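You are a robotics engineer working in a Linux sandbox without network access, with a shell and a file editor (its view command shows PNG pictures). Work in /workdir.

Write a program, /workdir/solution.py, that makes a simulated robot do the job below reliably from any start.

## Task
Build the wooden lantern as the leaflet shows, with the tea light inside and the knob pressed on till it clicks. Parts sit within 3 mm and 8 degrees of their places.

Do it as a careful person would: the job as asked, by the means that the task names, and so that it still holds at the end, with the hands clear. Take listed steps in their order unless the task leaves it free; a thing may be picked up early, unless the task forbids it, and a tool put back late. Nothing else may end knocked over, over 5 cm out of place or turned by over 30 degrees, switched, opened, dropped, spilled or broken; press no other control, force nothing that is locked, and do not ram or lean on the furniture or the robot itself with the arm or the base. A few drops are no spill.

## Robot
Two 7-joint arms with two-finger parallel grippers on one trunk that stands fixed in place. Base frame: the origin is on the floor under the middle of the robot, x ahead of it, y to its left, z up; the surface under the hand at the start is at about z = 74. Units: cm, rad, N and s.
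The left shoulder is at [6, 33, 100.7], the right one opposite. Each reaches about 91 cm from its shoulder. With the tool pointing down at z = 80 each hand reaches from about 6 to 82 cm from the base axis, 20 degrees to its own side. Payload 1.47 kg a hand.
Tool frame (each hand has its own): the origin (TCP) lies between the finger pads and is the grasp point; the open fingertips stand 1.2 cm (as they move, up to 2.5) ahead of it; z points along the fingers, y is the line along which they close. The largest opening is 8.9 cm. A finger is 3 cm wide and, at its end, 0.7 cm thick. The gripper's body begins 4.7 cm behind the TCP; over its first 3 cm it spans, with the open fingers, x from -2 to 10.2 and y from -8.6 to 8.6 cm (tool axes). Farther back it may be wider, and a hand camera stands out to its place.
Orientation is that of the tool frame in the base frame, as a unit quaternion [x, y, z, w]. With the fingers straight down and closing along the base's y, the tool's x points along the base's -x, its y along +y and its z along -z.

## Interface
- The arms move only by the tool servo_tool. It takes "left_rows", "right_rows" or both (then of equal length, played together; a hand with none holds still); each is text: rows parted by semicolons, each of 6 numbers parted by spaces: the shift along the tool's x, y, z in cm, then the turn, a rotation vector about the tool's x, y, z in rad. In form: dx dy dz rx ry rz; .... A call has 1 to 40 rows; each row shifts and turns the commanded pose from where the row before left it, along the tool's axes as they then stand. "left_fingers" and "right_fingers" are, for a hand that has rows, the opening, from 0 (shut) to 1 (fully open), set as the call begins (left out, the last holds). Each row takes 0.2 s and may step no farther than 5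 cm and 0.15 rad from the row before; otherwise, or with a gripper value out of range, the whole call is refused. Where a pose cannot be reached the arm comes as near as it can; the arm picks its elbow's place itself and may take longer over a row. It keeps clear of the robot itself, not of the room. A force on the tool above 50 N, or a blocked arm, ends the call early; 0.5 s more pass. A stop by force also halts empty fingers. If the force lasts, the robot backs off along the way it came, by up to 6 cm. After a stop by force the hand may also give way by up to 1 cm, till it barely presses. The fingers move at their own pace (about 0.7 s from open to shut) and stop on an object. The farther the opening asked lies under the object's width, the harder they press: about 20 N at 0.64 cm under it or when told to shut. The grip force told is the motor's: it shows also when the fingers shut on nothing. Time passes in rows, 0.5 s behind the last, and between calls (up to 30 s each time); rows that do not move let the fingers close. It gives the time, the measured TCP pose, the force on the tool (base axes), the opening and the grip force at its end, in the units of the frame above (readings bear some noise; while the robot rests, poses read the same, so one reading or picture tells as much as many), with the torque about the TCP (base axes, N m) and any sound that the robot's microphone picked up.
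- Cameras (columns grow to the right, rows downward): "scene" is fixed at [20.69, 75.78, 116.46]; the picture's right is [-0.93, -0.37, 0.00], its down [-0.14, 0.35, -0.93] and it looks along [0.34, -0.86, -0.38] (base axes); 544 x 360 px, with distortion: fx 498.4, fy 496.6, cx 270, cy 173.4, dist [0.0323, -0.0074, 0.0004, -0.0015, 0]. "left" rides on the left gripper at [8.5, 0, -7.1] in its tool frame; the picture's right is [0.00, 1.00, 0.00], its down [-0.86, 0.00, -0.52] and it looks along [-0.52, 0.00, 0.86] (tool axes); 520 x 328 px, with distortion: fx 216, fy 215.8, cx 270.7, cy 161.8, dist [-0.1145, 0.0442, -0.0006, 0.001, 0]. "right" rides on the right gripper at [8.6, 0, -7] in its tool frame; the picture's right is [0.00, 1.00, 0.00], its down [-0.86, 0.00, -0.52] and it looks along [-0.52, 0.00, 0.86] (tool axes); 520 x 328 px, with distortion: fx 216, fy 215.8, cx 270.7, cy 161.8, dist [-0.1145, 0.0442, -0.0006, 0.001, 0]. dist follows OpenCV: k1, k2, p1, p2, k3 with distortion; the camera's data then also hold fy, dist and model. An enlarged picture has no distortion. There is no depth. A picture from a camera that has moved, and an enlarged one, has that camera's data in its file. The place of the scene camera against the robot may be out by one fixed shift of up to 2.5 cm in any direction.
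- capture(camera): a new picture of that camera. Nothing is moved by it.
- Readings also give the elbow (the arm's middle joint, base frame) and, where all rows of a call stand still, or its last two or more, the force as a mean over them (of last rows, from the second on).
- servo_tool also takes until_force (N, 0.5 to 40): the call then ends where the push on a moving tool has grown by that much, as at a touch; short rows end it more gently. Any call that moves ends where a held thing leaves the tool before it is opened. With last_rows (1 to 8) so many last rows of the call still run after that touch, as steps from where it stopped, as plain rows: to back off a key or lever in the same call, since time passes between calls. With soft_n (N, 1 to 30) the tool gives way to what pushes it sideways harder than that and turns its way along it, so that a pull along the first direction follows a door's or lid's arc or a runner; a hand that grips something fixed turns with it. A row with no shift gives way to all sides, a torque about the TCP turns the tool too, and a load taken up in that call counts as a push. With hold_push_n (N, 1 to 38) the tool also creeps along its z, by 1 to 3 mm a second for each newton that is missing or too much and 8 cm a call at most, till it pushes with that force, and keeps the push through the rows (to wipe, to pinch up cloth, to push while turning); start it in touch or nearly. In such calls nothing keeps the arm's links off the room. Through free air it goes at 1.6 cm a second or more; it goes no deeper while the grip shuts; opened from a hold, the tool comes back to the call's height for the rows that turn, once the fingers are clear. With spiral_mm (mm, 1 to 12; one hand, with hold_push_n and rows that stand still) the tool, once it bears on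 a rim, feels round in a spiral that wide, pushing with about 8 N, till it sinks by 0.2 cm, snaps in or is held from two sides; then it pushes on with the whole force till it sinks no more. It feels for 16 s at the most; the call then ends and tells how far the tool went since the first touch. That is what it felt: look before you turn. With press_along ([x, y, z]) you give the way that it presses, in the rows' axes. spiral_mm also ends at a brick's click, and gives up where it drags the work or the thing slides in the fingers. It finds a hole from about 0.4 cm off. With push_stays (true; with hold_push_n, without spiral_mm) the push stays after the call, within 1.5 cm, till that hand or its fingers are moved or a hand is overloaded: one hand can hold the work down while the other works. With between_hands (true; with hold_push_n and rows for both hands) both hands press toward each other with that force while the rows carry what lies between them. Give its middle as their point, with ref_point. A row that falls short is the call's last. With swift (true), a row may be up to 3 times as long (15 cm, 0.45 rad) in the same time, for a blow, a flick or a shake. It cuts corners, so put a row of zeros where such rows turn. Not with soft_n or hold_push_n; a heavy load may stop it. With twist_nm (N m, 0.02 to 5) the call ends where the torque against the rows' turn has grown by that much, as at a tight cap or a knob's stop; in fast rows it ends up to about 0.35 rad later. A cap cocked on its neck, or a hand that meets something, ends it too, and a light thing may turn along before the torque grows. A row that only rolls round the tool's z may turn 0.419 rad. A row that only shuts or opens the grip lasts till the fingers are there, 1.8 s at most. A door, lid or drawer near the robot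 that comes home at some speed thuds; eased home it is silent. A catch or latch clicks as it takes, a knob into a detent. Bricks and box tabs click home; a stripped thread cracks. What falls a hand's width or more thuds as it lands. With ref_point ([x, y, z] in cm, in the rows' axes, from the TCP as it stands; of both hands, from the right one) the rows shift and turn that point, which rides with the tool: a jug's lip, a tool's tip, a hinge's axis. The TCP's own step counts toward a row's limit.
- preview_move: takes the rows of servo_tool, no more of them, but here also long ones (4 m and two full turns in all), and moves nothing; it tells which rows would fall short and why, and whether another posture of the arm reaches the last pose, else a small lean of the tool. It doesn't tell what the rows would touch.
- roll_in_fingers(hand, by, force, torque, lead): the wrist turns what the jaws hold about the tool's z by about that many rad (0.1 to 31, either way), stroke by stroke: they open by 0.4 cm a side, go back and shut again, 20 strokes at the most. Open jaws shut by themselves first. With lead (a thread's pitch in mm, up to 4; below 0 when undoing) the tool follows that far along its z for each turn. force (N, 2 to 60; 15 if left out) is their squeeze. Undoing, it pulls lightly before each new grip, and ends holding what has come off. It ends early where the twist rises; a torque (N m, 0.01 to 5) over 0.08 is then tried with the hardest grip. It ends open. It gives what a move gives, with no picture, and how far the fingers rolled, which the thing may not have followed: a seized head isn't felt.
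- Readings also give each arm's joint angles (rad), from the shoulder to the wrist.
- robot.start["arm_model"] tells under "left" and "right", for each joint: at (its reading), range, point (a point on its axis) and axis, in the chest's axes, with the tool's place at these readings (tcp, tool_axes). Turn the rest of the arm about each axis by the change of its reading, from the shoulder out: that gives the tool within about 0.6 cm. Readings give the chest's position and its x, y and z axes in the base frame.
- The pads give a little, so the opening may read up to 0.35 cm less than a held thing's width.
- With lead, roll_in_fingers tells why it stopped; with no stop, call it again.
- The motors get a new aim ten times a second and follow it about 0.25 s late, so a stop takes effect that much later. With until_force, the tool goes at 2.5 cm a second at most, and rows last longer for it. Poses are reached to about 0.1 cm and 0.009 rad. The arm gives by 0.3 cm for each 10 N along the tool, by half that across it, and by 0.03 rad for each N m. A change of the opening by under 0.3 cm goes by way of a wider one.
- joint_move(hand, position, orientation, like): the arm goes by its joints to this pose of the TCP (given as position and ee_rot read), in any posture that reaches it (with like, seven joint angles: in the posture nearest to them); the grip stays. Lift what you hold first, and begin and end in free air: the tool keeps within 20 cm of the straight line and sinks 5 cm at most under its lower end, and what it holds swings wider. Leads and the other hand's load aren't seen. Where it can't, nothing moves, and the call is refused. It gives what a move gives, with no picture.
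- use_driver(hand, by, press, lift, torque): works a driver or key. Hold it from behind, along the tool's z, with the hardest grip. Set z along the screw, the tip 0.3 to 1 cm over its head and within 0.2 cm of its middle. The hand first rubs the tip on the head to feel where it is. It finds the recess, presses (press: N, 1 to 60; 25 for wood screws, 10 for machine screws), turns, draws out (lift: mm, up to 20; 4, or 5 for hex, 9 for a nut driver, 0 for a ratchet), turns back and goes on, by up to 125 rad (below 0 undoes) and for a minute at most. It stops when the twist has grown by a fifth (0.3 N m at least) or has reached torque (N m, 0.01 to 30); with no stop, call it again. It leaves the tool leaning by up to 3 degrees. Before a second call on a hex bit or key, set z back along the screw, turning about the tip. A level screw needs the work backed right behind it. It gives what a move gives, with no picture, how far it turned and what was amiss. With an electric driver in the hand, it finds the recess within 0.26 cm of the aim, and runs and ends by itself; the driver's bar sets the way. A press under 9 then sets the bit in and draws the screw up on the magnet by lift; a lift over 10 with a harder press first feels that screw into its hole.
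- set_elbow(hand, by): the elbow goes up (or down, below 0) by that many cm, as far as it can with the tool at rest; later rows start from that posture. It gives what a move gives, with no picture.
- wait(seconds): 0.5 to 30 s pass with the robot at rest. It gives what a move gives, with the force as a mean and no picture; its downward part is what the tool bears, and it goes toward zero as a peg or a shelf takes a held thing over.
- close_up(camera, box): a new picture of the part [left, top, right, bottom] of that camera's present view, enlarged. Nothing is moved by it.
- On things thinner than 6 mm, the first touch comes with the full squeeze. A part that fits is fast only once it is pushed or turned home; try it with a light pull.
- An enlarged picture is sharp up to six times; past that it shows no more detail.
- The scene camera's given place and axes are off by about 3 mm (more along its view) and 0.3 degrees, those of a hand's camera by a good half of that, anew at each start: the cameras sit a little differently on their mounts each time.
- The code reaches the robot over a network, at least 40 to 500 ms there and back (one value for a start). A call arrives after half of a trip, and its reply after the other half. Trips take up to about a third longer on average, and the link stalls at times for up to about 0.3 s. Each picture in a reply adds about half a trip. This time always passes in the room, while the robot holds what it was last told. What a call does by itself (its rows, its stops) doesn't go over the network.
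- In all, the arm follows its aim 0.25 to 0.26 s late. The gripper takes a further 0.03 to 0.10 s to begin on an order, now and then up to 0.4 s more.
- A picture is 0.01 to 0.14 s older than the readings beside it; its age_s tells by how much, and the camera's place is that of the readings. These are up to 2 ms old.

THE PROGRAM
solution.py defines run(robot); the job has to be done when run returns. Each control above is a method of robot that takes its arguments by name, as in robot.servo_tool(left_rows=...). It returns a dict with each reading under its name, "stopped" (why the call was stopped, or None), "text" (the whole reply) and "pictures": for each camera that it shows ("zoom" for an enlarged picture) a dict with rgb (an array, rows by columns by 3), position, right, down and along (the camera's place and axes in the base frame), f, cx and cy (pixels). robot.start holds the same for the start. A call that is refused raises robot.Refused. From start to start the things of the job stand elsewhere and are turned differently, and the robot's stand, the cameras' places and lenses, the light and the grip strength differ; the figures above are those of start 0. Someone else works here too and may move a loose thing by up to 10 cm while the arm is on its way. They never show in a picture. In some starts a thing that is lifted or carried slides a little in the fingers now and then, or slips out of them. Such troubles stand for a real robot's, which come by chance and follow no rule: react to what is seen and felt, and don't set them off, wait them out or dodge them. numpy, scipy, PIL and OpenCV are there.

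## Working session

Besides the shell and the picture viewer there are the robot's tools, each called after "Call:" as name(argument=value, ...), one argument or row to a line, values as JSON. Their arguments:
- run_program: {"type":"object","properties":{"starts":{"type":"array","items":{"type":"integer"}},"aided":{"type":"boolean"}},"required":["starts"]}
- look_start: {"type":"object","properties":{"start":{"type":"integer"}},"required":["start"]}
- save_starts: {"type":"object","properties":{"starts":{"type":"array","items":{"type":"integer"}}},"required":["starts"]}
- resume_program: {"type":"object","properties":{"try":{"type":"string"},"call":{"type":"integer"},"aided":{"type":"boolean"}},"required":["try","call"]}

Start 0 reads:
time_s: 0.0
left_position: [37.25, 27.46, 109.11]
left_ee_rot: [0.0, 1.0, 0.0, 0.0]
left_wrist_force: [0.4, -0.2, -0.5]
left_ft_torque: [-0.01, -0.01, 0.0]
left_gripper_width: 8.9
left_grip_force: 0.1
left_joint angles: [1.127, -0.731, -0.623, 2.159, -0.4, 1.609, -2.52]
left_elbow: [1.79, 49.04, 125.51]
right_position: [45.66, -7.63, 102.87]
right_ee_rot: [0.0, 1.0, 0.0, 0.0]
right_wrist_force: [-0.2, 1.2, 0.2]
right_ft_torque: [-0.01, -0.02, 0.02]
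right_gripper_width: 8.89
right_grip_force: 0.0
right_joint angles: [0.497, -0.028, 0.07, 1.894, 0.002, 1.274, -2.574]
right_elbow: [9.75, -30.81, 130.16]
chest position: [0.01, 0.01, 100.71]
chest axes: [[1.0, 0.0004, 0.0], [-0.0004, 1.0, 0.0], [0.0, 0.0, 1.0]]
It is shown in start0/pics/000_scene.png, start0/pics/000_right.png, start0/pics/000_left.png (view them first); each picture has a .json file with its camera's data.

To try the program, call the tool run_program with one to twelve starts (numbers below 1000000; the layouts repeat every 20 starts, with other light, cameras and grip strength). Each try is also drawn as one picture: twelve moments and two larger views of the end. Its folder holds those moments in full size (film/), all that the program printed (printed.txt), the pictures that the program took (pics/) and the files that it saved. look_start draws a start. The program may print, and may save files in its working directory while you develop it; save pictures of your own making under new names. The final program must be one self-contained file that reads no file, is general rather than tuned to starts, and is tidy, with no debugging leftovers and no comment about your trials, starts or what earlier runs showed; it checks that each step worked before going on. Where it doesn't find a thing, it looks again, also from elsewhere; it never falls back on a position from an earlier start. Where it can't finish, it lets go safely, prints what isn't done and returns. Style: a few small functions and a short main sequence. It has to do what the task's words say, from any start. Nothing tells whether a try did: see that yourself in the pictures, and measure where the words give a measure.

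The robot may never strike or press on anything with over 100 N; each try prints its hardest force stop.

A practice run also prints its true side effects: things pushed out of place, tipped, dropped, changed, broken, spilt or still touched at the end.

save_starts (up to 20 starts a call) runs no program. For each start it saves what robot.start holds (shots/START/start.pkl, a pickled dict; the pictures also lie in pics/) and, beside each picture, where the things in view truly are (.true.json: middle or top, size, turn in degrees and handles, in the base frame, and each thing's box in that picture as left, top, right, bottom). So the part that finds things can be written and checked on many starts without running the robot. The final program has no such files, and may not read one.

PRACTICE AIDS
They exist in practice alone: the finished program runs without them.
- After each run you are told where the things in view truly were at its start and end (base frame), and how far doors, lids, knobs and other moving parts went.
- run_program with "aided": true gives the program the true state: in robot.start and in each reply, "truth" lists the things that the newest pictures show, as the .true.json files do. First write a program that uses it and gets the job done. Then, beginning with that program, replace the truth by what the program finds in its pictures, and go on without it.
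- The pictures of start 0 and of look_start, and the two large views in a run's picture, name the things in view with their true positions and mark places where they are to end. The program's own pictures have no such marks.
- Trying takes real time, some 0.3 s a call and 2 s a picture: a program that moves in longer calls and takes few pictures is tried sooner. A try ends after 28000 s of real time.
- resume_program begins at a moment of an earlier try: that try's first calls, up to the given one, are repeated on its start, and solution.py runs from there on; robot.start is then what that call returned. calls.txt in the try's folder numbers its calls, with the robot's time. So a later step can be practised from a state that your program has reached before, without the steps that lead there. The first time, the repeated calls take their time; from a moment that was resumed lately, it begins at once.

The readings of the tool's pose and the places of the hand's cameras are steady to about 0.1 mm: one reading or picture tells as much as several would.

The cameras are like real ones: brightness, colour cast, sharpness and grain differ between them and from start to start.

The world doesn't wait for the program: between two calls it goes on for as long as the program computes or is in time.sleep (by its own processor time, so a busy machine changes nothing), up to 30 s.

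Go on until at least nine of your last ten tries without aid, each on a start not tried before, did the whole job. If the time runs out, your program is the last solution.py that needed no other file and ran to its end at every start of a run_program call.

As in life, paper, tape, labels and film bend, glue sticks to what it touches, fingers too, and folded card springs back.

```bash
cd /workdir; ls -laR . | head -50; nproc; free -g; python3 -c "import numpy, scipy, cv2, PIL; print(numpy.__version__, scipy.__version__, cv2.__version__, PIL.__version__)"; python3 --version
```

```text
.:
total 16
drwxr-xr-x  4 agent agent 4096 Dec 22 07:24 .
drwxr-xr-x 22 root  root  4096 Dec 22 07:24 ..
drwxr-xr-x  2 agent agent 4096 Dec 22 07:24 pics
drwxr-xr-x  3 agent agent 4096 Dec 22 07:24 start0

./pics:
total 8
drwxr-xr-x 2 agent agent 4096 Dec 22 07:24 .
drwxr-xr-x 4 agent agent 4096 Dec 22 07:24 ..

./start0:
total 12
drwxr-xr-x 3 agent agent 4096 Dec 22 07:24 .
drwxr-xr-x 4 agent agent 4096 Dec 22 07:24 ..
drwxr-xr-x 2 agent agent 4096 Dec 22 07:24 pics

./start0/pics:
total 744
drwxr-xr-x 2 agent agent   4096 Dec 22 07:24 .
drwxr-xr-x 3 agent agent   4096 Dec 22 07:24 ..
-rw-r--r-- 1 agent agent    269 Jan  1  1970 000_left.json
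-rw-r--r-- 1 agent agent 232167 Jan  1  1970 000_left.png
-rw-r--r-- 1 agent agent    271 Jan  1  1970 000_right.json
-rw-r--r-- 1 agent agent 233724 Jan  1  1970 000_right.png
-rw-r--r-- 1 agent agent    275 Jan  1  1970 000_scene.json
-rw-r--r-- 1 agent agent 268671 Jan  1  1970 000_scene.png
2
               total        used        free      shared  buff/cache   available
Mem:               3           0           3           0           0           3
Swap:              0           0           0
2.3.5 1.16.1 4.12.0 12.3.0
Python 3.13.15
```

View /workdir/start0/pics/000_scene.png

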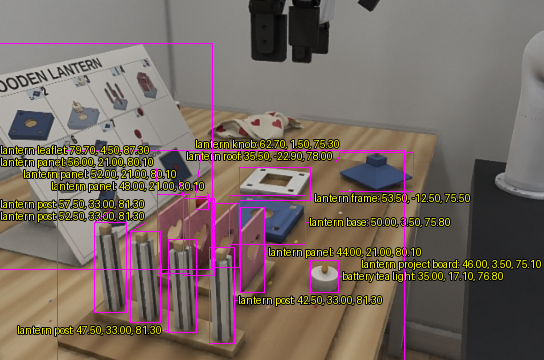

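View /workdir/start0/pics/000_right.png

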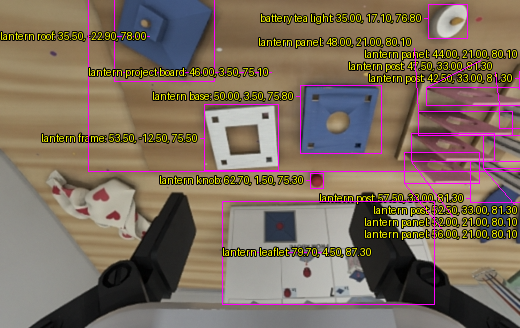

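View /workdir/start0/pics/000_left.png

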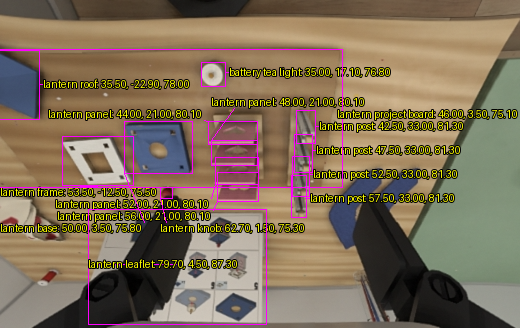

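Call:
save_starts(
  starts=[0,1,2,3,4,5,6,7,8,9,10,11,12,13,14,15,16,17,18,19],
)

```text
shots/0: start.pkl, pics/000_scene.true.json, pics/000_right.true.json, pics/000_left.true.json
shots/1: start.pkl, pics/000_scene.true.json, pics/000_right.true.json, pics/000_left.true.json
shots/2: start.pkl, pics/000_scene.true.json, pics/000_right.true.json, pics/000_left.true.json
shots/3: start.pkl, pics/000_scene.true.json, pics/000_right.true.json, pics/000_left.true.json
shots/4: start.pkl, pics/000_scene.true.json, pics/000_right.true.json, pics/000_left.true.json
shots/5: start.pkl, pics/000_scene.true.json, pics/000_right.true.json, pics/000_left.true.json
shots/6: start.pkl, pics/000_scene.true.json, pics/000_right.true.json, pics/000_left.true.json
shots/7: start.pkl, pics/000_scene.true.json, pics/000_right.true.json, pics/000_left.true.json
shots/8: start.pkl, pics/000_scene.true.json, pics/000_right.true.json, pics/000_left.true.json
shots/9: start.pkl, pics/000_scene.true.json, pics/000_right.true.json, pics/000_left.true.json
shots/10: start.pkl, pics/000_scene.true.json, pics/000_right.true.json, pics/000_left.true.json
shots/11: start.pkl, pics/000_scene.true.json, pics/000_right.true.json, pics/000_left.true.json
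shots/12: start.pkl, pics/000_scene.true.json, pics/000_right.true.json, pics/000_left.true.json
shots/13: start.pkl, pics/000_scene.true.json, pics/000_right.true.json, pics/000_left.true.json
shots/14: start.pkl, pics/000_scene.true.json, pics/000_right.true.json, pics/000_left.true.json
shots/15: start.pkl, pics/000_scene.true.json, pics/000_right.true.json, pics/000_left.true.json
shots/16: start.pkl, pics/000_scene.true.json, pics/000_right.true.json, pics/000_left.true.json
shots/17: start.pkl, pics/000_scene.true.json, pics/000_right.true.json, pics/000_left.true.json
shots/18: start.pkl, pics/000_scene.true.json, pics/000_right.true.json, pics/000_left.true.json
shots/19: start.pkl, pics/000_scene.true.json, pics/000_right.true.json, pics/000_left.true.json
```

```bash
cd /workdir; cat start0/pics/*.json; ls -R shots | head -40
```

```text
{"position": [28.9, 27.54, 116.13], "right": [-0.0012, 1.0, -0.0004], "down": [0.8554, 0.0012, 0.518], "along": [0.518, 0.0003, -0.8554], "f": 216.0, "cx": 270.7, "cy": 161.8, "fy": 215.8, "dist": [-0.1145, 0.0442, -0.0006, 0.001, 0], "model": "radial", "age_s": 0.034}{"position": [37.06, -7.67, 109.92], "right": [-0.0009, 1.0, -0.0004], "down": [0.8551, 0.001, 0.5185], "along": [0.5185, 0.0001, -0.8551], "f": 216.0, "cx": 270.7, "cy": 161.8, "fy": 215.8, "dist": [-0.1145, 0.0442, -0.0006, 0.001, 0], "model": "radial", "age_s": 0.049}{"position": [20.69, 75.78, 116.46], "right": [-0.9301, -0.3674, 0.0], "down": [-0.1389, 0.3517, -0.9257], "along": [0.3401, -0.861, -0.3781], "f": 498.4, "cx": 270.0, "cy": 173.4, "fy": 496.6, "dist": [0.0323, -0.0074, 0.0004, -0.0015, 0], "model": "radial", "age_s": 0.033}shots:
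0
1
10
11
12
13
14
15
16
17
18
19
2
3
4
5
6
7
8
9

shots/0:
pics
start.pkl

shots/0/pics:
000_left.json
000_left.png
000_left.true.json
000_right.json
000_right.png
000_right.true.json
000_scene.json
000_scene.png
000_scene.true.json

shots/1:
pics
start.pkl
```

```bash
cd /workdir; python3 - <<'E'
import pickle, json, numpy as np
s=pickle.load(open('shots/0/start.pkl','rb'))
for k,v in s.items():
    if k=='pictures':
        for c,p in v.items(): print(c,{a:(b.shape if hasattr(b,'shape') and a=='rgb' else b) for a,b in p.items()})
    else: print(k,repr(v))
print(json.dumps(json.load(open('shots/0/pics/000_left.true.json')),indent=0).replace('\n',' '))
E
```

```text
stopped None
text 'time_s: 0.0\nleft_position: [37.25, 27.46, 109.11]\nleft_ee_rot: [0.0, 1.0, 0.0, 0.0]\nleft_wrist_force: [0.4, -0.2, -0.5]\nleft_ft_torque: [-0.01, -0.01, 0.0]\nleft_gripper_width: 8.9\nleft_grip_force: 0.1\nleft_joint angles: [1.127, -0.731, -0.623, 2.159, -0.4, 1.609, -2.52]\nleft_elbow: [1.79, 49.04, 125.51]\nright_position: [45.66, -7.63, 102.87]\nright_ee_rot: [0.0, 1.0, 0.0, 0.0]\nright_wrist_force: [-0.2, 1.2, 0.2]\nright_ft_torque: [-0.01, -0.02, 0.02]\nright_gripper_width: 8.89\nright_grip_force: 0.0\nright_joint angles: [0.497, -0.028, 0.07, 1.894, 0.002, 1.274, -2.574]\nright_elbow: [9.75, -30.81, 130.16]\nchest position: [0.01, 0.01, 100.71]\nchest axes: [[1.0, 0.0004, 0.0], [-0.0004, 1.0, 0.0], [0.0, 0.0, 1.0]]'
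time_s 0.0
left_position [37.25, 27.46, 109.11]
left_ee_rot [0.0, 1.0, 0.0, 0.0]
left_wrist_force [0.4, -0.2, -0.5]
left_ft_torque [-0.01, -0.01, 0.0]
left_gripper_width 8.9
left_grip_force 0.1
left_joint angles [1.127, -0.731, -0.623, 2.159, -0.4, 1.609, -2.52]
left_elbow [1.79, 49.04, 125.51]
right_position [45.66, -7.63, 102.87]
right_ee_rot [0.0, 1.0, 0.0, 0.0]
right_wrist_force [-0.2, 1.2, 0.2]
right_ft_torque [-0.01, -0.02, 0.02]
right_gripper_width 8.89
right_grip_force 0.0
right_joint angles [0.497, -0.028, 0.07, 1.894, 0.002, 1.274, -2.574]
right_elbow [9.75, -30.81, 130.16]
chest position [0.01, 0.01, 100.71]
chest axes [[1.0, 0.0004, 0.0], [-0.0004, 1.0, 0.0], [0.0, 0.0, 1.0]]
scene {'position': array([ 20.69,  75.78, 116.46]), 'right': array([-0.9301, -0.3674,  0.    ]), 'down': array([-0.1389,  0.3517, -0.9257]), 'along': array([ 0.3401, -0.861 , -0.3781]), 'f': 498.4, 'cx': 270.0, 'cy': 173.4, 'fy': 496.6, 'dist': array([ 0.0323, -0.0074,  0.0004, -0.0015,  0.    ]), 'model': 'radial', 'age_s': 0.033, 'rgb': (360, 544, 3)}
right {'position': array([ 37.06,  -7.67, 109.92]), 'right': array([-9.e-04,  1.e+00, -4.e-04]), 'down': array([0.8551, 0.001 , 0.5185]), 'along': array([ 5.185e-01,  1.000e-04, -8.551e-01]), 'f': 216.0, 'cx': 270.7, 'cy': 161.8, 'fy': 215.8, 'dist': array([-0.1145,  0.0442, -0.0006,  0.001 ,  0.    ]), 'model': 'radial', 'age_s': 0.049, 'rgb': (328, 520, 3)}
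left {'position': array([ 28.9 ,  27.54, 116.13]), 'right': array([-1.2e-03,  1.0e+00, -4.0e-04]), 'down': array([0.8554, 0.0012, 0.518 ]), 'along': array([ 5.180e-01,  3.000e-04, -8.554e-01]), 'f': 216.0, 'cx': 270.7, 'cy': 161.8, 'fy': 215.8, 'dist': array([-0.1145,  0.0442, -0.0006,  0.001 ,  0.    ]), 'model': 'radial', 'age_s': 0.034, 'rgb': (328, 520, 3)}
arm_model {'left': {'at': [1.12731, -0.73182, -0.62273, 2.15915, -0.40038, 1.60989, -2.52095], 'range': [[-3.05433, 3.05433], [-2.02458, 2.05949], [-3.05433, 3.05433], [-0.05236, 3.15905], [-3.05433, 3.05433], [-1.65806, 3.10669], [-3.05433, 3.05433]], 'point': [[6.0, 33.0, 0.0], [6.0, 33.0, 0.0], [-2.4, 50.69, 21.8], [1.73, 49.13, 24.65], [31.11, 31.86, 33.1], [31.11, 31.86, 33.1], [37.29, 27.44, 23.4]], 'axis': [[0.0, 0.0, -1.0], [0.9033, 0.4291, 0.0], [0.2867, -0.6036, -0.7439], [0.5474, 0.7405, -0.3898], [-0.8131, 0.5808, -0.0386], [0.5812, 0.8137, -0.0003], [0.0005, 0.0, 1.0]], 'slides': [False, False, False, False, False, False, False], 'tcp': [37.28, 27.44, 8.42], 'tool_axes': [[-1.0, -0.0004, 0.0005], [-0.0004, 1.0, 0.0], [-0.0005, 0.0, -1.0]]}, 'right': {'at': [0.49794, -0.0274, 0.07016, 1.89438, 0.00192, 1.27444, -2.57436], 'range': [[-3.05433, 3.05433], [-2.02458, 2.05949], [-3.05433, 3.05433], [-0.05236, 3.15905], [-3.05433, 3.05433], [-1.65806, 3.10669], [-3.05433, 3.05433]], 'point': [[6.0, -33.0, 0.0], [6.0, -33.0, 0.0], [5.29, -33.38, 29.29], [9.72, -30.56, 29.43], [39.24, -11.72, 26.84], [39.24, -11.72, 26.84], [45.65, -7.64, 17.14]], 'axis': [[0.0, 0.0, 1.0], [-0.4776, 0.8786, 0.0], [-0.0241, -0.0131, 0.9996], [-0.5381, 0.8429, -0.0019], [0.8065, 0.5141, -0.292], [-0.5376, 0.8432, -0.0001], [0.0, 0.0, -1.0]], 'slides': [False, False, False, False, False, False, False], 'tcp': [45.65, -7.64, 2.16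], 'tool_axes': [[-1.0, -0.0003, 0.0], [-0.0003, 1.0, 0.0], [0.0, 0.0, -1.0]]}}
{ "time_s": 0.0, "things": [ { "name": "battery tea light", "centre": [ 35.0, 17.1, 76.8 ], "size": [ 3.8, 3.8, 3.9 ], "yaw": 10.0, "tilt": 0, "foot_top_z": [ 74.9, 78.8 ], "box": [ 201, 62, 225, 86 ] }, { "name": "lantern post", "centre": [ 42.5, 33.0, 81.3 ], "size": [ 1.8, 1.8, 12.7 ], "yaw": -90.0, "tilt": 0, "foot_top_z": [ 75.0, 87.7 ], "box": [ 296, 110, 315, 143 ] }, { "name": "lantern post", "centre": [ 47.5, 33.0, 81.3 ], "size": [ 1.8, 1.8, 12.7 ], "yaw": -90.0, "tilt": 0, "foot_top_z": [ 75.0, 87.7 ], "box": [ 294, 134, 312, 172 ] }, { "name": "lantern post", "centre": [ 52.5, 33.0, 81.3 ], "size": [ 1.8, 1.8, 12.7 ], "yaw": -90.0, "tilt": 0, "foot_top_z": [ 75.0, 87.7 ], "box": [ 292, 156, 309, 196 ] }, { "name": "lantern post", "centre": [ 57.5, 33.0, 81.3 ], "size": [ 1.8, 1.8, 12.7 ], "yaw": -90.0, "tilt": 0, "foot_top_z": [ 75.0, 87.7 ], "box": [ 291, 175, 306, 217 ] }, { "name": "lantern panel", "centre": [ 44.0, 21.0, 80.1 ], "size": [ 7.3, 0.4, 10.4 ], "yaw": -90.0, "tilt": 0, "foot_top_z": [ 74.9, 85.2 ], "box": [ 208, 121, 257, 144 ] }, { "name": "lantern panel", "centre": [ 48.0, 21.0, 80.1 ], "size": [ 7.3, 0.4, 10.4 ], "yaw": -90.0, "tilt": 0, "foot_top_z": [ 74.9, 85.2 ], "box": [ 211, 140, 257, 165 ] }, { "name": "lantern panel", "centre": [ 52.0, 21.0, 80.1 ], "size": [ 7.3, 0.4, 10.4 ], "yaw": -90.0, "tilt": 0, "foot_top_z": [ 74.9, 85.2 ], "box": [ 215, 157, 258, 184 ] }, { "name": "lantern panel", "centre": [ 56.0, 21.0, 80.1 ], "size": [ 7.3, 0.4, 10.4 ], "yaw": -90.0, "tilt": 0, "foot_top_z": [ 74.9, 85.2 ], "box": [ 217, 172, 258, 201 ] }, { "name": "lantern frame", "centre": [ 53.5, -12.5, 75.5 ], "size": [ 11.6, 11.6, 1.2 ], "yaw": -86.0, "tilt": 0, "foot_top_z":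 [ 74.9, 76.1 ], "box": [ 62, 136, 133, 185 ] }, { "name": "lantern roof", "centre": [ 35.5, -22.9, 78.0 ], "size": [ 10.6, 10.6, 6.2 ], "yaw": 57.0, "tilt": 0, "foot_top_z": [ 74.9, 81.1 ], "box": [ -6, 50, 39, 119 ] }, { "name": "lantern knob", "centre": [ 62.7, 1.5, 75.3 ], "size": [ 2.5, 2.5, 2.6 ], "yaw": -126.0, "tilt": 0, "foot_top_z": [ 74.0, 76.6 ], "box": [ 160, 187, 172, 198 ] }, { "name": "lantern base", "centre": [ 50.0, 3.5, 75.8 ], "size": [ 11.6, 11.6, 1.8 ], "yaw": -90.0, "tilt": 0, "foot_top_z": [ 74.9, 76.7 ], "box": [ 124, 121, 192, 173 ] }, { "name": "lantern project board", "centre": [ 46.0, 3.5, 75.1 ], "size": [ 72.0, 30.0, 2.3 ], "yaw": -90.0, "tilt": 0, "foot_top_z": [ 74.0, 76.3 ], "box": [ -6, 49, 342, 187 ] }, { "name": "lantern leaflet", "centre": [ 79.7, 4.5, 87.3 ], "size": [ 42.0, 19.3, 26.5 ], "yaw": -89.0, "tilt": 0, "foot_top_z": [ 74.0, 100.5 ], "box": [ 88, 209, 266, 324 ] } ] }
```

```bash
cd /workdir; mkdir -p v; python3 - <<'E'
import pickle, json, numpy as np, cv2
for i in range(20):
    s=pickle.load(open(f'shots/{i}/start.pkl','rb'))
    T={}
    for c in ['scene','left','right']:
        for t in json.load(open(f'shots/{i}/pics/000_{c}.true.json'))['things']:
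            T[(t['name'],tuple(t['centre']))]=t
    print('---',i,s['left_position'],s['left_ee_rot'],s['right_position'],s['right_ee_rot'],'scene',s['pictures']['scene']['position'], s['chest position'])
    for k in sorted(T): 
        t=T[k]; print('   ',t['name'][8:],t['centre'],t['size'],t['yaw'],t['tilt'],t['foot_top_z'], {a:b for a,b in t.items() if a not in('name','centre','size','yaw','tilt','foot_top_z','box')} or '')
E
```

```text
--- 0 [37.25, 27.46, 109.11] [0.0, 1.0, 0.0, 0.0] [45.66, -7.63, 102.87] [0.0, 1.0, 0.0, 0.0] scene [ 20.69  75.78 116.46] [0.01, 0.01, 100.71]
    tea light [35.0, 17.1, 76.8] [3.8, 3.8, 3.9] 10.0 0 [74.9, 78.8] 
    base [50.0, 3.5, 75.8] [11.6, 11.6, 1.8] -90.0 0 [74.9, 76.7] 
    frame [53.5, -12.5, 75.5] [11.6, 11.6, 1.2] -86.0 0 [74.9, 76.1] 
    knob [62.7, 1.5, 75.3] [2.5, 2.5, 2.6] -126.0 0 [74.0, 76.6] 
    leaflet [79.7, 4.5, 87.3] [42.0, 19.3, 26.5] -89.0 0 [74.0, 100.5] 
    panel [44.0, 21.0, 80.1] [7.3, 0.4, 10.4] -90.0 0 [74.9, 85.2] 
    panel [48.0, 21.0, 80.1] [7.3, 0.4, 10.4] -90.0 0 [74.9, 85.2] 
    panel [52.0, 21.0, 80.1] [7.3, 0.4, 10.4] -90.0 0 [74.9, 85.2] 
    panel [56.0, 21.0, 80.1] [7.3, 0.4, 10.4] -90.0 0 [74.9, 85.2] 
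    post [42.5, 33.0, 81.3] [1.8, 1.8, 12.7] -90.0 0 [75.0, 87.7] 
    post [47.5, 33.0, 81.3] [1.8, 1.8, 12.7] -90.0 0 [75.0, 87.7] 
    post [52.5, 33.0, 81.3] [1.8, 1.8, 12.7] -90.0 0 [75.0, 87.7] 
    post [57.5, 33.0, 81.3] [1.8, 1.8, 12.7] -90.0 0 [75.0, 87.7] 
    project board [46.0, 3.5, 75.1] [72.0, 30.0, 2.3] -90.0 0 [74.0, 76.3] 
    roof [35.5, -22.9, 78.0] [10.6, 10.6, 6.2] 57.0 0 [74.9, 81.1] 
--- 1 [40.78, 21.89, 108.91] [0.0, 1.0, 0.0, 0.0] [43.84, -14.84, 102.52] [0.0, 1.0, 0.0, 0.0] scene [ 44.07  77.47 111.6 ] [0.01, -0.0, 100.7]
    tea light [40.6, 16.4, 76.8] [3.8, 3.8, 3.9] 54.0 0 [74.9, 78.8] 
    base [55.0, -1.5, 75.8] [11.6, 11.6, 1.8] -90.0 0 [74.9, 76.7] 
    frame [58.5, -17.5, 75.5] [11.6, 11.6, 1.2] -86.0 0 [74.9, 76.1] 
    knob [38.1, -23.1, 76.2] [2.5, 2.5, 2.6] -88.0 0 [74.9, 77.5] 
    panel [49.0, 16.0, 80.1] [7.3, 0.4, 10.4] -90.0 0 [74.9, 85.2] 
    panel [53.0, 16.0, 80.1] [7.3, 0.4, 10.4] -90.0 0 [74.9, 85.2] 
    panel [57.0, 16.0, 80.1] [7.3, 0.4, 10.4] -90.0 0 [74.9, 85.2] 
    panel [61.0, 16.0, 80.1] [7.3, 0.4, 10.4] -90.0 0 [74.9, 85.2] 
    post [47.5, 28.0, 81.3] [1.8, 1.8, 12.7] -90.0 0 [75.0, 87.7] 
    post [52.5, 28.0, 81.3] [1.8, 1.8, 12.7] -90.0 0 [75.0, 87.7] 
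    post [57.5, 28.0, 81.3] [1.8, 1.8, 12.7] -90.0 0 [75.0, 87.7] 
    post [62.5, 28.0, 81.3] [1.8, 1.8, 12.7] -90.0 0 [75.0, 87.7] 
    project board [51.0, -1.5, 75.1] [72.0, 30.0, 2.3] -90.0 0 [74.0, 76.3] 
    roof [45.8, -38.4, 77.9] [10.6, 10.6, 6.2] -63.0 13 [73.2, 82.5] 
--- 2 [38.32, 8.07, 106.68] [0.0, 1.0, 0.0, 0.0] [42.08, -32.88, 103.41] [0.0, 1.0, 0.0, 0.0] scene [-56.16 155.42 177.06] [0.02, 0.01, 100.69]
    tea light [28.2, -26.5, 76.8] [3.8, 3.8, 3.9] 161.0 0 [74.9, 78.8] 
    base [45.0, -11.5, 75.8] [11.6, 11.6, 1.8] -90.0 0 [74.9, 76.7] 
    frame [48.5, -27.5, 75.5] [11.6, 11.6, 1.2] -86.0 0 [74.9, 76.1] 
    knob [49.5, -38.9, 76.2] [2.5, 2.5, 2.6] 100.0 0 [74.9, 77.5] 
    leaflet [68.7, -3.9, 87.3] [42.0, 19.3, 26.5] -88.0 0 [74.0, 100.5] 
    panel [39.0, 6.0, 80.1] [7.3, 0.4, 10.4] -90.0 0 [74.9, 85.2] 
    panel [43.0, 6.0, 80.1] [7.3, 0.4, 10.4] -90.0 0 [74.9, 85.2] 
    panel [47.0, 6.0, 80.1] [7.3, 0.4, 10.4] -90.0 0 [74.9, 85.2] 
    panel [51.0, 6.0, 80.1] [7.3, 0.4, 10.4] -90.0 0 [74.9, 85.2] 
    post [37.5, 18.0, 81.3] [1.8, 1.8, 12.7] -90.0 0 [75.0, 87.7] 
    post [42.5, 18.0, 81.3] [1.8, 1.8, 12.7] -90.0 0 [75.0, 87.7] 
    post [47.5, 18.0, 81.3] [1.8, 1.8, 12.7] -90.0 0 [75.0, 87.7] 
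    post [52.5, 18.0, 81.3] [1.8, 1.8, 12.7] -90.0 0 [75.0, 87.7] 
    project board [41.0, -11.5, 75.1] [72.0, 30.0, 2.3] -90.0 0 [74.0, 76.3] 
    roof [44.2, -54.0, 77.1] [10.6, 10.6, 6.2] -63.0 1 [74.0, 80.3] 
--- 3 [37.29, 27.41, 107.89] [0.0, 1.0, 0.0, 0.0] [37.9, -9.96, 109.11] [0.0, 1.0, 0.0, 0.0] scene [  7.75 100.3  138.28] [-0.01, 0.0, 100.7]
    tea light [43.1, 16.7, 76.8] [3.8, 3.8, 3.9] 110.0 0 [74.9, 78.8] 
    base [55.0, -1.5, 75.8] [11.6, 11.6, 1.8] -90.0 0 [74.9, 76.7] 
    frame [44.2, -16.9, 75.5] [11.6, 11.6, 1.2] 26.0 0 [74.9, 76.1] 
    knob [62.0, -43.8, 75.3] [2.5, 2.5, 2.6] 96.0 0 [74.0, 76.6] 
    panel [49.0, 16.0, 80.1] [7.3, 0.4, 10.4] -90.0 0 [74.9, 85.2] 
    panel [53.0, 16.0, 80.1] [7.3, 0.4, 10.4] -90.0 0 [74.9, 85.2] 
    panel [57.0, 16.0, 80.1] [7.3, 0.4, 10.4] -90.0 0 [74.9, 85.2] 
    panel [61.0, 16.0, 80.1] [7.3, 0.4, 10.4] -90.0 0 [74.9, 85.2] 
    post [47.5, 28.0, 81.3] [1.8, 1.8, 12.7] -90.0 0 [75.0, 87.7] 
    post [52.5, 28.0, 81.3] [1.8, 1.8, 12.7] -90.0 0 [75.0, 87.7] 
    post [57.5, 28.0, 81.3] [1.8, 1.8, 12.7] -90.0 0 [75.0, 87.7] 
    post [62.5, 28.0, 81.3] [1.8, 1.8, 12.7] -90.0 0 [75.0, 87.7] 
    project board [51.0, -1.5, 75.1] [72.0, 30.0, 2.3] -90.0 0 [74.0, 76.3] 
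    roof [50.0, -34.8, 78.0] [10.6, 10.6, 6.2] -43.0 0 [74.9, 81.1] 
--- 4 [42.17, 19.05, 107.12] [0.0, 1.0, 0.0, 0.0] [44.02, -14.28, 99.37] [0.0, 1.0, 0.0, 0.0] scene [ 18.03  76.08 116.83] [-0.01, -0.0, 100.68]
    tea light [36.8, -22.7, 76.8] [3.8, 3.8, 3.9] -170.0 0 [74.9, 78.8] 
    base [50.0, 3.5, 75.8] [11.6, 11.6, 1.8] -90.0 0 [74.9, 76.7] 
    frame [53.5, -12.5, 75.5] [11.6, 11.6, 1.2] -86.0 0 [74.9, 76.1] 
    knob [38.2, -16.8, 76.2] [2.5, 2.5, 2.6] 135.0 0 [74.9, 77.5] 
    leaflet [72.7, -2.6, 87.3] [42.0, 19.3, 26.5] -89.0 0 [74.0, 100.5] 
    panel [44.0, 21.0, 80.1] [7.3, 0.4, 10.4] -90.0 0 [74.9, 85.2] 
    panel [48.0, 21.0, 80.1] [7.3, 0.4, 10.4] -90.0 0 [74.9, 85.2] 
    panel [52.0, 21.0, 80.1] [7.3, 0.4, 10.4] -90.0 0 [74.9, 85.2] 
    panel [56.0, 21.0, 80.1] [7.3, 0.4, 10.4] -90.0 0 [74.9, 85.2] 
    post [42.5, 33.0, 81.3] [1.8, 1.8, 12.7] -90.0 0 [75.0, 87.7] 
    post [47.5, 33.0, 81.3] [1.8, 1.8, 12.7] -90.0 0 [75.0, 87.7] 
    post [52.5, 33.0, 81.3] [1.8, 1.8, 12.7] -90.0 0 [75.0, 87.7] 
    post [57.5, 33.0, 81.3] [1.8, 1.8, 12.7] -90.0 0 [75.0, 87.7] 
    project board [46.0, 3.5, 75.1] [72.0, 30.0, 2.3] -90.0 0 [74.0, 76.3] 
    roof [44.6, -34.7, 77.7] [10.6, 10.6, 6.2] -116.0 10 [73.4, 81.9] 
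--- 5 [53.26, 35.03, 104.81] [-0.001, 1.0, 0.0, 0.0] [38.72, -5.71, 107.84] [0.0, 1.0, 0.0, 0.0] scene [ -2.29  -1.33 146.89] [-0.01, -0.01, 100.7]
    tea light [54.8, 5.7, 76.8] [3.8, 3.8, 3.9] -107.0 0 [74.9, 78.8] Traceback (most recent call last):
  File "<stdin>", line 10, in <module>
KeyError: 'size'
```

```bash
cd /workdir; mkdir -p v; python3 - <<'E'
import pickle, json, numpy as np, cv2
for b in range(4):
    rows=[]
    for i in range(b*5,b*5+5):
        s=pickle.load(open(f'shots/{i}/start.pkl','rb'))
        ims=[]
        for c in ['scene','left','right']:
            im=s['pictures'][c]['rgb'][:,:,::-1].copy()
            o=np.zeros((360,544,3),np.uint8); h,w=im.shape[:2]; o[:min(h,360),:min(w,544)]=im[:360,:544]
            cv2.putText(o,f'{i} {c} {w}x{h}',(5,20),0,0.6,(0,255,255),2)
            ims.append(o)
        rows.append(np.hstack(ims))
    cv2.imwrite(f'v/starts{b}.png',np.vstack(rows))
E
```

```text
(no output)
```

```bash
cd /workdir; python3 - <<'E'
import pickle, json, numpy as np, cv2
for i in range(5,20):
    s=pickle.load(open(f'shots/{i}/start.pkl','rb'))
    T={}
    for c in ['scene','left','right']:
        for t in json.load(open(f'shots/{i}/pics/000_{c}.true.json'))['things']:
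            T[(t['name'],tuple(t.get('centre',t.get('top',[]))))]=t
    print('---',i,s['left_position'],s['right_position'],'scene',s['pictures']['scene']['position'])
    for k in sorted(T): 
        t=T[k]
        if 'size' not in t: print('   ',t); continue
        if 'panel' in t['name'] or 'post' in t['name']: print('  ',t['name'][8:],t['centre'],t['yaw'],end=''); continue
        print('   ',t['name'][8:],t['centre'],t['size'],t['yaw'],t['tilt'],t['foot_top_z'], {a:b for a,b in t.items() if a not in('name','centre','size','yaw','tilt','foot_top_z','box')} or '')
E
```

```text
--- 5 [53.26, 35.03, 104.81] [38.72, -5.71, 107.84] scene [ -2.29  -1.33 146.89]
    tea light [54.8, 5.7, 76.8] [3.8, 3.8, 3.9] -107.0 0 [74.9, 78.8] 
    {'name': 'blue sock', 'centre': [64.9, 44.5, 74.4], 'corners': [[50.9, 48.6, 74.5], [52.1, 44.0, 74.5], [80.1, 45.2, 74.6], [77.4, 50.3, 74.7]], 'top_z': 75.2, 'own_corners': [[50.8, 48.3, 74.5], [64.1, 38.0, 74.5], [80.1, 45.2, 74.6], [77.4, 50.3, 74.7]], 'lies_open': 1.0, 'neck': [62.0, 45.0, 74.1], 'box': [436, 146, 511, 235]}
    {'name': 'blue sock', 'centre': [64.9, 54.0, 74.4], 'corners': [[51.0, 58.1, 74.5], [52.0, 53.5, 74.6], [80.1, 54.7, 74.6], [77.4, 59.8, 74.7]], 'top_z': 75.2, 'own_corners': [[50.8, 57.8, 74.5], [64.1, 47.5, 74.5], [80.1, 54.7, 74.6], [77.4, 59.8, 74.7]], 'lies_open': 1.0, 'neck': [62.0, 54.5, 74.1], 'box': [469, 149, 546, 235]}
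    base [45.0, -1.5, 75.8] [11.6, 11.6, 1.8] -90.0 0 [74.9, 76.7] 
    frame [29.8, -9.5, 75.5] [11.6, 11.6, 1.2] -44.0 0 [74.9, 76.1] 
    knob [54.8, -34.3, 76.2] [2.5, 2.5, 2.6] 48.0 0 [74.9, 77.5] 
   panel [39.0, 16.0, 80.1] -90.0   panel [43.0, 16.0, 80.1] -90.0   panel [47.0, 16.0, 80.1] -90.0   panel [51.0, 16.0, 80.1] -90.0   post [37.5, 28.0, 81.3] -90.0   post [42.5, 28.0, 81.3] -90.0   post [47.5, 28.0, 81.3] -90.0   post [52.5, 28.0, 81.3] -90.0    project board [41.0, -1.5, 75.1] [72.0, 30.0, 2.3] -90.0 0 [74.0, 76.3] 
    roof [33.3, -33.8, 78.0] [10.6, 10.6, 6.2] 17.0 0 [74.9, 81.1] 
--- 6 [40.67, 22.1, 106.72] [44.16, -13.87, 102.38] scene [ -6.7   82.41 121.58]
    tea light [55.4, 2.3, 76.8] [3.8, 3.8, 3.9] -167.0 0 [74.9, 78.8] 
    base [65.0, -6.5, 75.8] [11.6, 11.6, 1.8] -90.0 0 [74.9, 76.7] 
    frame [66.7, -20.8, 75.5] [11.6, 11.6, 1.2] -75.0 0 [74.9, 76.1] 
    knob [51.1, -27.5, 76.2] [2.5, 2.5, 2.6] 18.0 0 [74.9, 77.5] 
   panel [59.0, 11.0, 80.1] -90.0   panel [63.0, 11.0, 80.1] -90.0   panel [67.0, 11.0, 80.1] -90.0   panel [71.0, 11.0, 80.1] -90.0   post [57.5, 23.0, 81.3] -90.0   post [62.5, 23.0, 81.3] -90.0   post [67.5, 23.0, 81.3] -90.0   post [72.5, 23.0, 81.3] -90.0    project board [61.0, -6.5, 75.1] [72.0, 30.0, 2.3] -90.0 0 [74.0, 76.3] 
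    roof [60.3, -42.2, 78.0] [10.6, 10.6, 6.2] -147.0 0 [74.9, 81.1] 
--- 7 [38.46, 7.34, 109.54] [38.37, -25.87, 105.85] scene [ 12.27  53.74 120.93]
    tea light [43.9, -23.5, 76.8] [3.8, 3.8, 3.9] -131.0 0 [74.9, 78.8] 
    base [50.0, -11.5, 75.8] [11.6, 11.6, 1.8] -90.0 0 [74.9, 76.7] 
    frame [56.2, -31.6, 75.5] [11.6, 11.6, 1.2] 85.0 0 [74.9, 76.1] 
    knob [64.8, -45.1, 75.3] [2.5, 2.5, 2.6] -151.0 0 [74.0, 76.6] 
   panel [44.0, 6.0, 80.1] -90.0   panel [48.0, 6.0, 80.1] -90.0   panel [52.0, 6.0, 80.1] -90.0   panel [56.0, 6.0, 80.1] -90.0   post [42.5, 18.0, 81.3] -90.0   post [47.5, 18.0, 81.3] -90.0   post [52.5, 18.0, 81.3] -90.0   post [57.5, 18.0, 81.3] -90.0    project board [46.0, -11.5, 75.1] [72.0, 30.0, 2.3] -90.0 0 [74.0, 76.3] 
    roof [45.6, -52.3, 77.1] [10.6, 10.6, 6.2] 146.0 1 [74.0, 80.3] 
--- 8 [37.66, 10.74, 108.24] [44.13, -30.05, 104.64] scene [ 34.14  64.89 114.79]
    tea light [65.8, -16.7, 76.8] [3.8, 3.8, 3.9] 56.0 0 [74.9, 78.8] 
    base [55.0, -16.5, 75.8] [11.6, 11.6, 1.8] -90.0 0 [74.9, 76.7] 
    frame [38.0, -19.1, 75.5] [11.6, 11.6, 1.2] -85.0 0 [74.9, 76.1] 
    knob [77.6, -51.0, 75.3] [2.5, 2.5, 2.6] 36.0 0 [74.0, 76.6] 
   panel [49.0, 1.0, 80.1] -90.0   panel [53.0, 1.0, 80.1] -90.0   panel [57.0, 1.0, 80.1] -90.0   panel [61.0, 1.0, 80.1] -90.0   post [47.5, 13.0, 81.3] -90.0   post [52.5, 13.0, 81.3] -90.0   post [57.5, 13.0, 81.3] -90.0   post [62.5, 13.0, 81.3] -90.0    project board [51.0, -16.5, 75.1] [72.0, 30.0, 2.3] -90.0 0 [74.0, 76.3] 
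    roof [52.9, -51.4, 78.0] [10.6, 10.6, 6.2] 158.0 0 [74.9, 81.1] 
--- 9 [38.87, 4.79, 106.55] [36.88, -32.41, 109.84] scene [  3.8  -42.64 206.81]
    tea light [28.1, -27.4, 76.8] [3.8, 3.8, 3.9] 131.0 0 [74.9, 78.8] 
    base [45.0, -16.5, 75.8] [11.6, 11.6, 1.8] -90.0 0 [74.9, 76.7] 
    frame [48.5, -32.5, 75.5] [11.6, 11.6, 1.2] -86.0 0 [74.9, 76.1] 
    knob [38.5, -51.3, 76.2] [2.5, 2.5, 2.6] 2.0 0 [74.9, 77.5] 
    leaflet [71.6, -28.2, 87.3] [42.0, 19.3, 26.5] -80.0 0 [74.0, 100.5] 
   panel [39.0, 1.0, 80.1] -90.0   panel [43.0, 1.0, 80.1] -90.0   panel [47.0, 1.0, 80.1] -90.0   panel [51.0, 1.0, 80.1] -90.0   post [37.5, 13.0, 81.3] -90.0   post [42.5, 13.0, 81.3] -90.0   post [47.5, 13.0, 81.3] -90.0   post [52.5, 13.0, 81.3] -90.0    project board [41.0, -16.5, 75.1] [72.0, 30.0, 2.3] -90.0 0 [74.0, 76.3] 
    roof [29.1, -18.1, 78.0] [10.6, 10.6, 6.2] -2.0 0 [74.9, 81.1] 
--- 10 [32.0, 63.48, 107.72] [43.77, -15.06, 103.41] scene [ 31.99  22.51 189.7 ]
    tea light [49.9, -9.1, 76.8] [3.8, 3.8, 3.9] 12.0 0 [74.9, 78.8] 
    base [65.0, 3.5, 75.8] [11.6, 11.6, 1.8] -90.0 0 [74.9, 76.7] 
    frame [68.5, -12.5, 75.5] [11.6, 11.6, 1.2] -86.0 0 [74.9, 76.1] 
    knob [75.7, 0.5, 76.2] [2.5, 2.5, 2.6] -128.0 0 [74.9, 77.5] 
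   panel [59.0, 21.0, 80.1] -90.0   panel [63.0, 21.0, 80.1] -90.0   panel [67.0, 21.0, 80.1] -90.0   panel [71.0, 21.0, 80.1] -90.0   post [57.5, 33.0, 81.3] -90.0   post [62.5, 33.0, 81.3] -90.0   post [67.5, 33.0, 81.3] -90.0   post [72.5, 33.0, 81.3] -90.0    project board [61.0, 3.5, 75.1] [72.0, 30.0, 2.3] -90.0 0 [74.0, 76.3] 
    roof [53.3, -30.2, 78.0] [10.6, 10.6, 6.2] -53.0 0 [74.9, 81.1] 
--- 11 [49.88, 10.94, 102.76] [55.88, -30.5, 99.35] scene [ 65.73  61.74 119.66]
    tea light [55.2, -33.3, 76.8] [3.8, 3.8, 3.9] -108.0 0 [74.9, 78.8] 
    base [60.0, -16.5, 75.8] [11.6, 11.6, 1.8] -90.0 0 [74.9, 76.7] 
    frame [44.9, -4.4, 75.5] [11.6, 11.6, 1.2] 100.0 0 [74.9, 76.1] 
    knob [47.4, -46.9, 76.2] [2.5, 2.5, 2.6] -101.0 0 [74.9, 77.5] 
    leaflet [89.5, -21.6, 87.3] [42.0, 19.3, 26.5] -107.0 0 [74.0, 100.5] 
   panel [54.0, 1.0, 80.1] -90.0   panel [58.0, 1.0, 80.1] -90.0   panel [62.0, 1.0, 80.1] -90.0   panel [66.0, 1.0, 80.1] -90.0   post [52.5, 13.0, 81.3] -90.0   post [57.5, 13.0, 81.3] -90.0   post [62.5, 13.0, 81.3] -90.0   post [67.5, 13.0, 81.3] -90.0    project board [56.0, -16.5, 75.1] [72.0, 30.0, 2.3] -90.0 0 [74.0, 76.3] 
    roof [66.1, -29.2, 78.0] [10.6, 10.6, 6.2] -91.0 0 [74.9, 81.1] 
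--- 12 [33.81, 61.81, 108.87] [37.59, -10.97, 109.33] scene [  6.6   96.95 110.49]
    tea light [51.2, -10.9, 76.8] [3.8, 3.8, 3.9] 100.0 0 [74.9, 78.8] 
    base [60.0, -1.5, 75.8] [11.6, 11.6, 1.8] -90.0 0 [74.9, 76.7] 
    frame [66.8, -15.8, 75.5] [11.6, 11.6, 1.2] -91.0 0 [74.9, 76.1] 
    knob [58.1, -13.2, 76.2] [2.5, 2.5, 2.6] 163.0 0 [74.9, 77.5] 
   panel [54.0, 16.0, 80.1] -90.0   panel [58.0, 16.0, 80.1] -90.0   panel [62.0, 16.0, 80.1] -90.0   panel [66.0, 16.0, 80.1] -90.0   post [52.5, 28.0, 81.3] -90.0   post [57.5, 28.0, 81.3] -90.0   post [62.5, 28.0, 81.3] -90.0   post [67.5, 28.0, 81.3] -90.0    project board [56.0, -1.5, 75.1] [72.0, 30.0, 2.3] -90.0 0 [74.0, 76.3] 
    roof [63.0, -44.7, 77.1] [10.6, 10.6, 6.2] 112.0 0 [74.0, 80.2] 
--- 13 [43.89, 14.7, 99.47] [41.74, -20.04, 104.35] scene [ 10.96  59.27 125.21]
    tea light [36.1, -12.2, 76.8] [3.8, 3.8, 3.9] -112.0 0 [74.9, 78.8] 
    {'name': 'blue sock', 'centre': [69.9, 39.6, 74.4], 'corners': [[55.9, 43.6, 74.5], [57.1, 39.0, 74.5], [85.1, 40.2, 74.6], [82.4, 45.3, 74.7]], 'top_z': 75.2, 'own_corners': [[55.8, 43.3, 74.5], [69.1, 33.0, 74.5], [85.1, 40.2, 74.6], [82.4, 45.3, 74.7]], 'lies_open': 1.0, 'neck': [67.1, 40.0, 74.1], 'box': [476, 167, 547, 251]}
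    base [50.0, -6.5, 75.8] [11.6, 11.6, 1.8] -90.0 0 [74.9, 76.7] 
    frame [55.4, -20.8, 75.5] [11.6, 11.6, 1.2] 74.0 0 [74.9, 76.1] 
    knob [32.9, -23.2, 76.2] [2.5, 2.5, 2.6] 53.0 0 [74.9, 77.5] 
    leaflet [77.0, 0.5, 87.3] [42.0, 19.3, 26.5] -85.0 0 [74.0, 100.5] 
   panel [44.0, 11.0, 80.1] -90.0   panel [48.0, 11.0, 80.1] -90.0   panel [52.0, 11.0, 80.1] -90.0   panel [56.0, 11.0, 80.1] -90.0   post [42.5, 23.0, 81.3] -90.0   post [47.5, 23.0, 81.3] -90.0   post [52.5, 23.0, 81.3] -90.0   post [57.5, 23.0, 81.3] -90.0    project board [46.0, -6.5, 75.1] [72.0, 30.0, 2.3] -90.0 0 [74.0, 76.3] 
    roof [47.4, -39.2, 78.0] [10.6, 10.6, 6.2] 53.0 0 [74.9, 81.1] 
--- 14 [43.78, 14.97, 100.22] [48.32, -22.76, 100.92] scene [ 19.38  71.8  118.2 ]
    tea light [32.0, -4.1, 76.8] [3.8, 3.8, 3.9] -140.0 0 [74.9, 78.8] 
    {'name': 'blue sock', 'centre': [69.9, 34.5, 74.4], 'corners': [[56.0, 38.6, 74.5], [57.1, 34.0, 74.5], [85.1, 35.2, 74.6], [82.4, 40.2, 74.7]], 'top_z': 75.2, 'own_corners': [[55.8, 38.2, 74.5], [69.1, 27.9, 74.5], [85.1, 35.2, 74.6], [82.4, 40.2, 74.7]], 'lies_open': 1.0, 'neck': [67.1, 35.0, 74.1], 'box': [494, 180, 547, 247]}
    base [50.0, -11.5, 75.8] [11.6, 11.6, 1.8] -90.0 0 [74.9, 76.7] 
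    frame [53.5, -27.5, 75.5] [11.6, 11.6, 1.2] -86.0 0 [74.9, 76.1] 
    knob [66.1, -37.7, 75.3] [2.5, 2.5, 2.6] 13.0 180 [74.0, 76.6] 
    leaflet [77.2, -21.6, 87.3] [42.0, 19.3, 26.5] -88.0 0 [74.0, 100.5] 
   panel [44.0, 6.0, 80.1] -90.0   panel [48.0, 6.0, 80.1] -90.0   panel [52.0, 6.0, 80.1] -90.0   panel [56.0, 6.0, 80.1] -90.0   post [42.5, 18.0, 81.3] -90.0   post [47.5, 18.0, 81.3] -90.0   post [52.5, 18.0, 81.3] -90.0   post [57.5, 18.0, 81.3] -90.0    project board [46.0, -11.5, 75.1] [72.0, 30.0, 2.3] -90.0 0 [74.0, 76.3] 
    roof [37.0, -25.3, 78.0] [10.6, 10.6, 6.2] 18.0 0 [74.9, 81.1] 
--- 15 [46.75, 25.86, 101.62] [44.21, -13.7, 100.5] scene [-91.46 209.06 170.88]
    tea light [52.6, 0.5, 76.8] [3.8, 3.8, 3.9] -3.0 0 [74.9, 78.8] 
    base [65.0, -1.5, 75.8] [11.6, 11.6, 1.8] -90.0 0 [74.9, 76.7] 
    frame [68.5, -17.5, 75.5] [11.6, 11.6, 1.2] -86.0 0 [74.9, 76.1] 
   panel [59.0, 16.0, 80.1] -90.0   panel [63.0, 16.0, 80.1] -90.0   panel [67.0, 16.0, 80.1] -90.0   panel [71.0, 16.0, 80.1] -90.0   post [57.5, 28.0, 81.3] -90.0   post [62.5, 28.0, 81.3] -90.0   post [67.5, 28.0, 81.3] -90.0   post [72.5, 28.0, 81.3] -90.0    project board [61.0, -1.5, 75.1] [72.0, 30.0, 2.3] -90.0 0 [74.0, 76.3] 
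    roof [51.0, -27.0, 78.0] [10.6, 10.6, 6.2] 55.0 0 [74.9, 81.1] 
--- 16 [39.09, 24.77, 104.8] [44.2, -13.74, 106.45] scene [ 10.85  65.98 116.3 ]
    tea light [62.3, 0.4, 76.5] [3.8, 3.8, 3.9] -104.0 23 [73.8, 79.2] 
    base [50.0, -1.5, 75.8] [11.6, 11.6, 1.8] -90.0 0 [74.9, 76.7] 
    frame [56.7, -20.1, 75.5] [11.6, 11.6, 1.2] 10.0 0 [74.9, 76.1] 
    knob [50.5, -31.2, 76.2] [2.5, 2.5, 2.6] 46.0 0 [74.9, 77.5] 
    leaflet [77.1, -3.1, 87.3] [42.0, 19.3, 26.5] -92.0 0 [74.0, 100.5] 
   panel [44.0, 16.0, 80.1] -90.0   panel [48.0, 16.0, 80.1] -90.0   panel [52.0, 16.0, 80.1] -90.0   panel [56.0, 16.0, 80.1] -90.0   post [42.5, 28.0, 81.3] -90.0   post [47.5, 28.0, 81.3] -90.0   post [52.5, 28.0, 81.3] -90.0   post [57.5, 28.0, 81.3] -90.0    project board [46.0, -1.5, 75.1] [72.0, 30.0, 2.3] -90.0 0 [74.0, 76.3] 
    roof [38.6, -35.2, 78.0] [10.6, 10.6, 6.2] 91.0 0 [74.9, 81.1] 
--- 17 [42.3, 18.77, 104.59] [43.45, -15.95, 105.8] scene [ 48.39  68.98 123.8 ]
    tea light [50.3, 10.1, 76.8] [3.8, 3.8, 3.9] -6.0 0 [74.9, 78.8] 
    base [65.0, -6.5, 75.8] [11.6, 11.6, 1.8] -90.0 0 [74.9, 76.7] 
    frame [68.5, -22.5, 75.5] [11.6, 11.6, 1.2] -86.0 0 [74.9, 76.1] 
    knob [74.6, -2.0, 76.2] [2.5, 2.5, 2.6] 107.0 0 [74.9, 77.5] 
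   panel [59.0, 11.0, 80.1] -90.0   panel [63.0, 11.0, 80.1] -90.0   panel [67.0, 11.0, 80.1] -90.0   panel [71.0, 11.0, 80.1] -90.0   post [57.5, 23.0, 81.3] -90.0   post [62.5, 23.0, 81.3] -90.0   post [67.5, 23.0, 81.3] -90.0   post [72.5, 23.0, 81.3] -90.0    project board [61.0, -6.5, 75.1] [72.0, 30.0, 2.3] -90.0 0 [74.0, 76.3] 
    roof [57.3, -37.7, 78.0] [10.6, 10.6, 6.2] -50.0 0 [74.9, 81.1] 
--- 18 [44.43, 12.97, 105.42] [42.9, -17.38, 100.95] scene [ 14.26  97.12 127.66]
    tea light [40.7, -17.8, 76.8] [3.8, 3.8, 3.9] -89.0 0 [74.9, 78.8] 
    base [55.0, -6.5, 75.8] [11.6, 11.6, 1.8] -90.0 0 [74.9, 76.7] 
    frame [58.5, -22.5, 75.5] [11.6, 11.6, 1.2] -86.0 0 [74.9, 76.1] 
    knob [55.9, -39.2, 76.2] [2.5, 2.5, 2.6] -98.0 0 [74.9, 77.5] 
    leaflet [83.2, -13.1, 87.3] [42.0, 19.3, 26.5] -89.0 0 [74.0, 100.5] 
   panel [49.0, 11.0, 80.1] -90.0   panel [53.0, 11.0, 80.1] -90.0   panel [57.0, 11.0, 80.1] -90.0   panel [61.0, 11.0, 80.1] -90.0   post [47.5, 23.0, 81.3] -90.0   post [52.5, 23.0, 81.3] -90.0   post [57.5, 23.0, 81.3] -90.0   post [62.5, 23.0, 81.3] -90.0    project board [51.0, -6.5, 75.1] [72.0, 30.0, 2.3] -90.0 0 [74.0, 76.3] 
    roof [46.2, -36.8, 78.0] [10.6, 10.6, 6.2] 80.0 0 [74.9, 81.1] 
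--- 19 [42.94, 17.22, 106.95] [37.61, -10.93, 108.37] scene [ 22.28  79.42 117.01]
    tea light [48.1, -25.7, 76.8] [3.8, 3.8, 3.9] -97.0 0 [74.9, 78.8] 
    base [60.0, 3.5, 75.8] [11.6, 11.6, 1.8] -90.0 0 [74.9, 76.7] 
    frame [63.5, -12.5, 75.5] [11.6, 11.6, 1.2] -86.0 0 [74.9, 76.1] 
    knob [47.4, -17.0, 76.2] [2.5, 2.5, 2.6] -106.0 0 [74.9, 77.5] 
   panel [54.0, 21.0, 80.1] -90.0   panel [58.0, 21.0, 80.1] -90.0   panel [62.0, 21.0, 80.1] -90.0   panel [66.0, 21.0, 80.1] -90.0   post [52.5, 33.0, 81.3] -90.0   post [57.5, 33.0, 81.3] -90.0   post [62.5, 33.0, 81.3] -90.0   post [67.5, 33.0, 81.3] -90.0    project board [56.0, 3.5, 75.1] [72.0, 30.0, 2.3] -90.0 0 [74.0, 76.3] 
    roof [72.6, -27.8, 77.7] [10.6, 10.6, 6.2] -113.0 12 [73.3, 82.2] 
```

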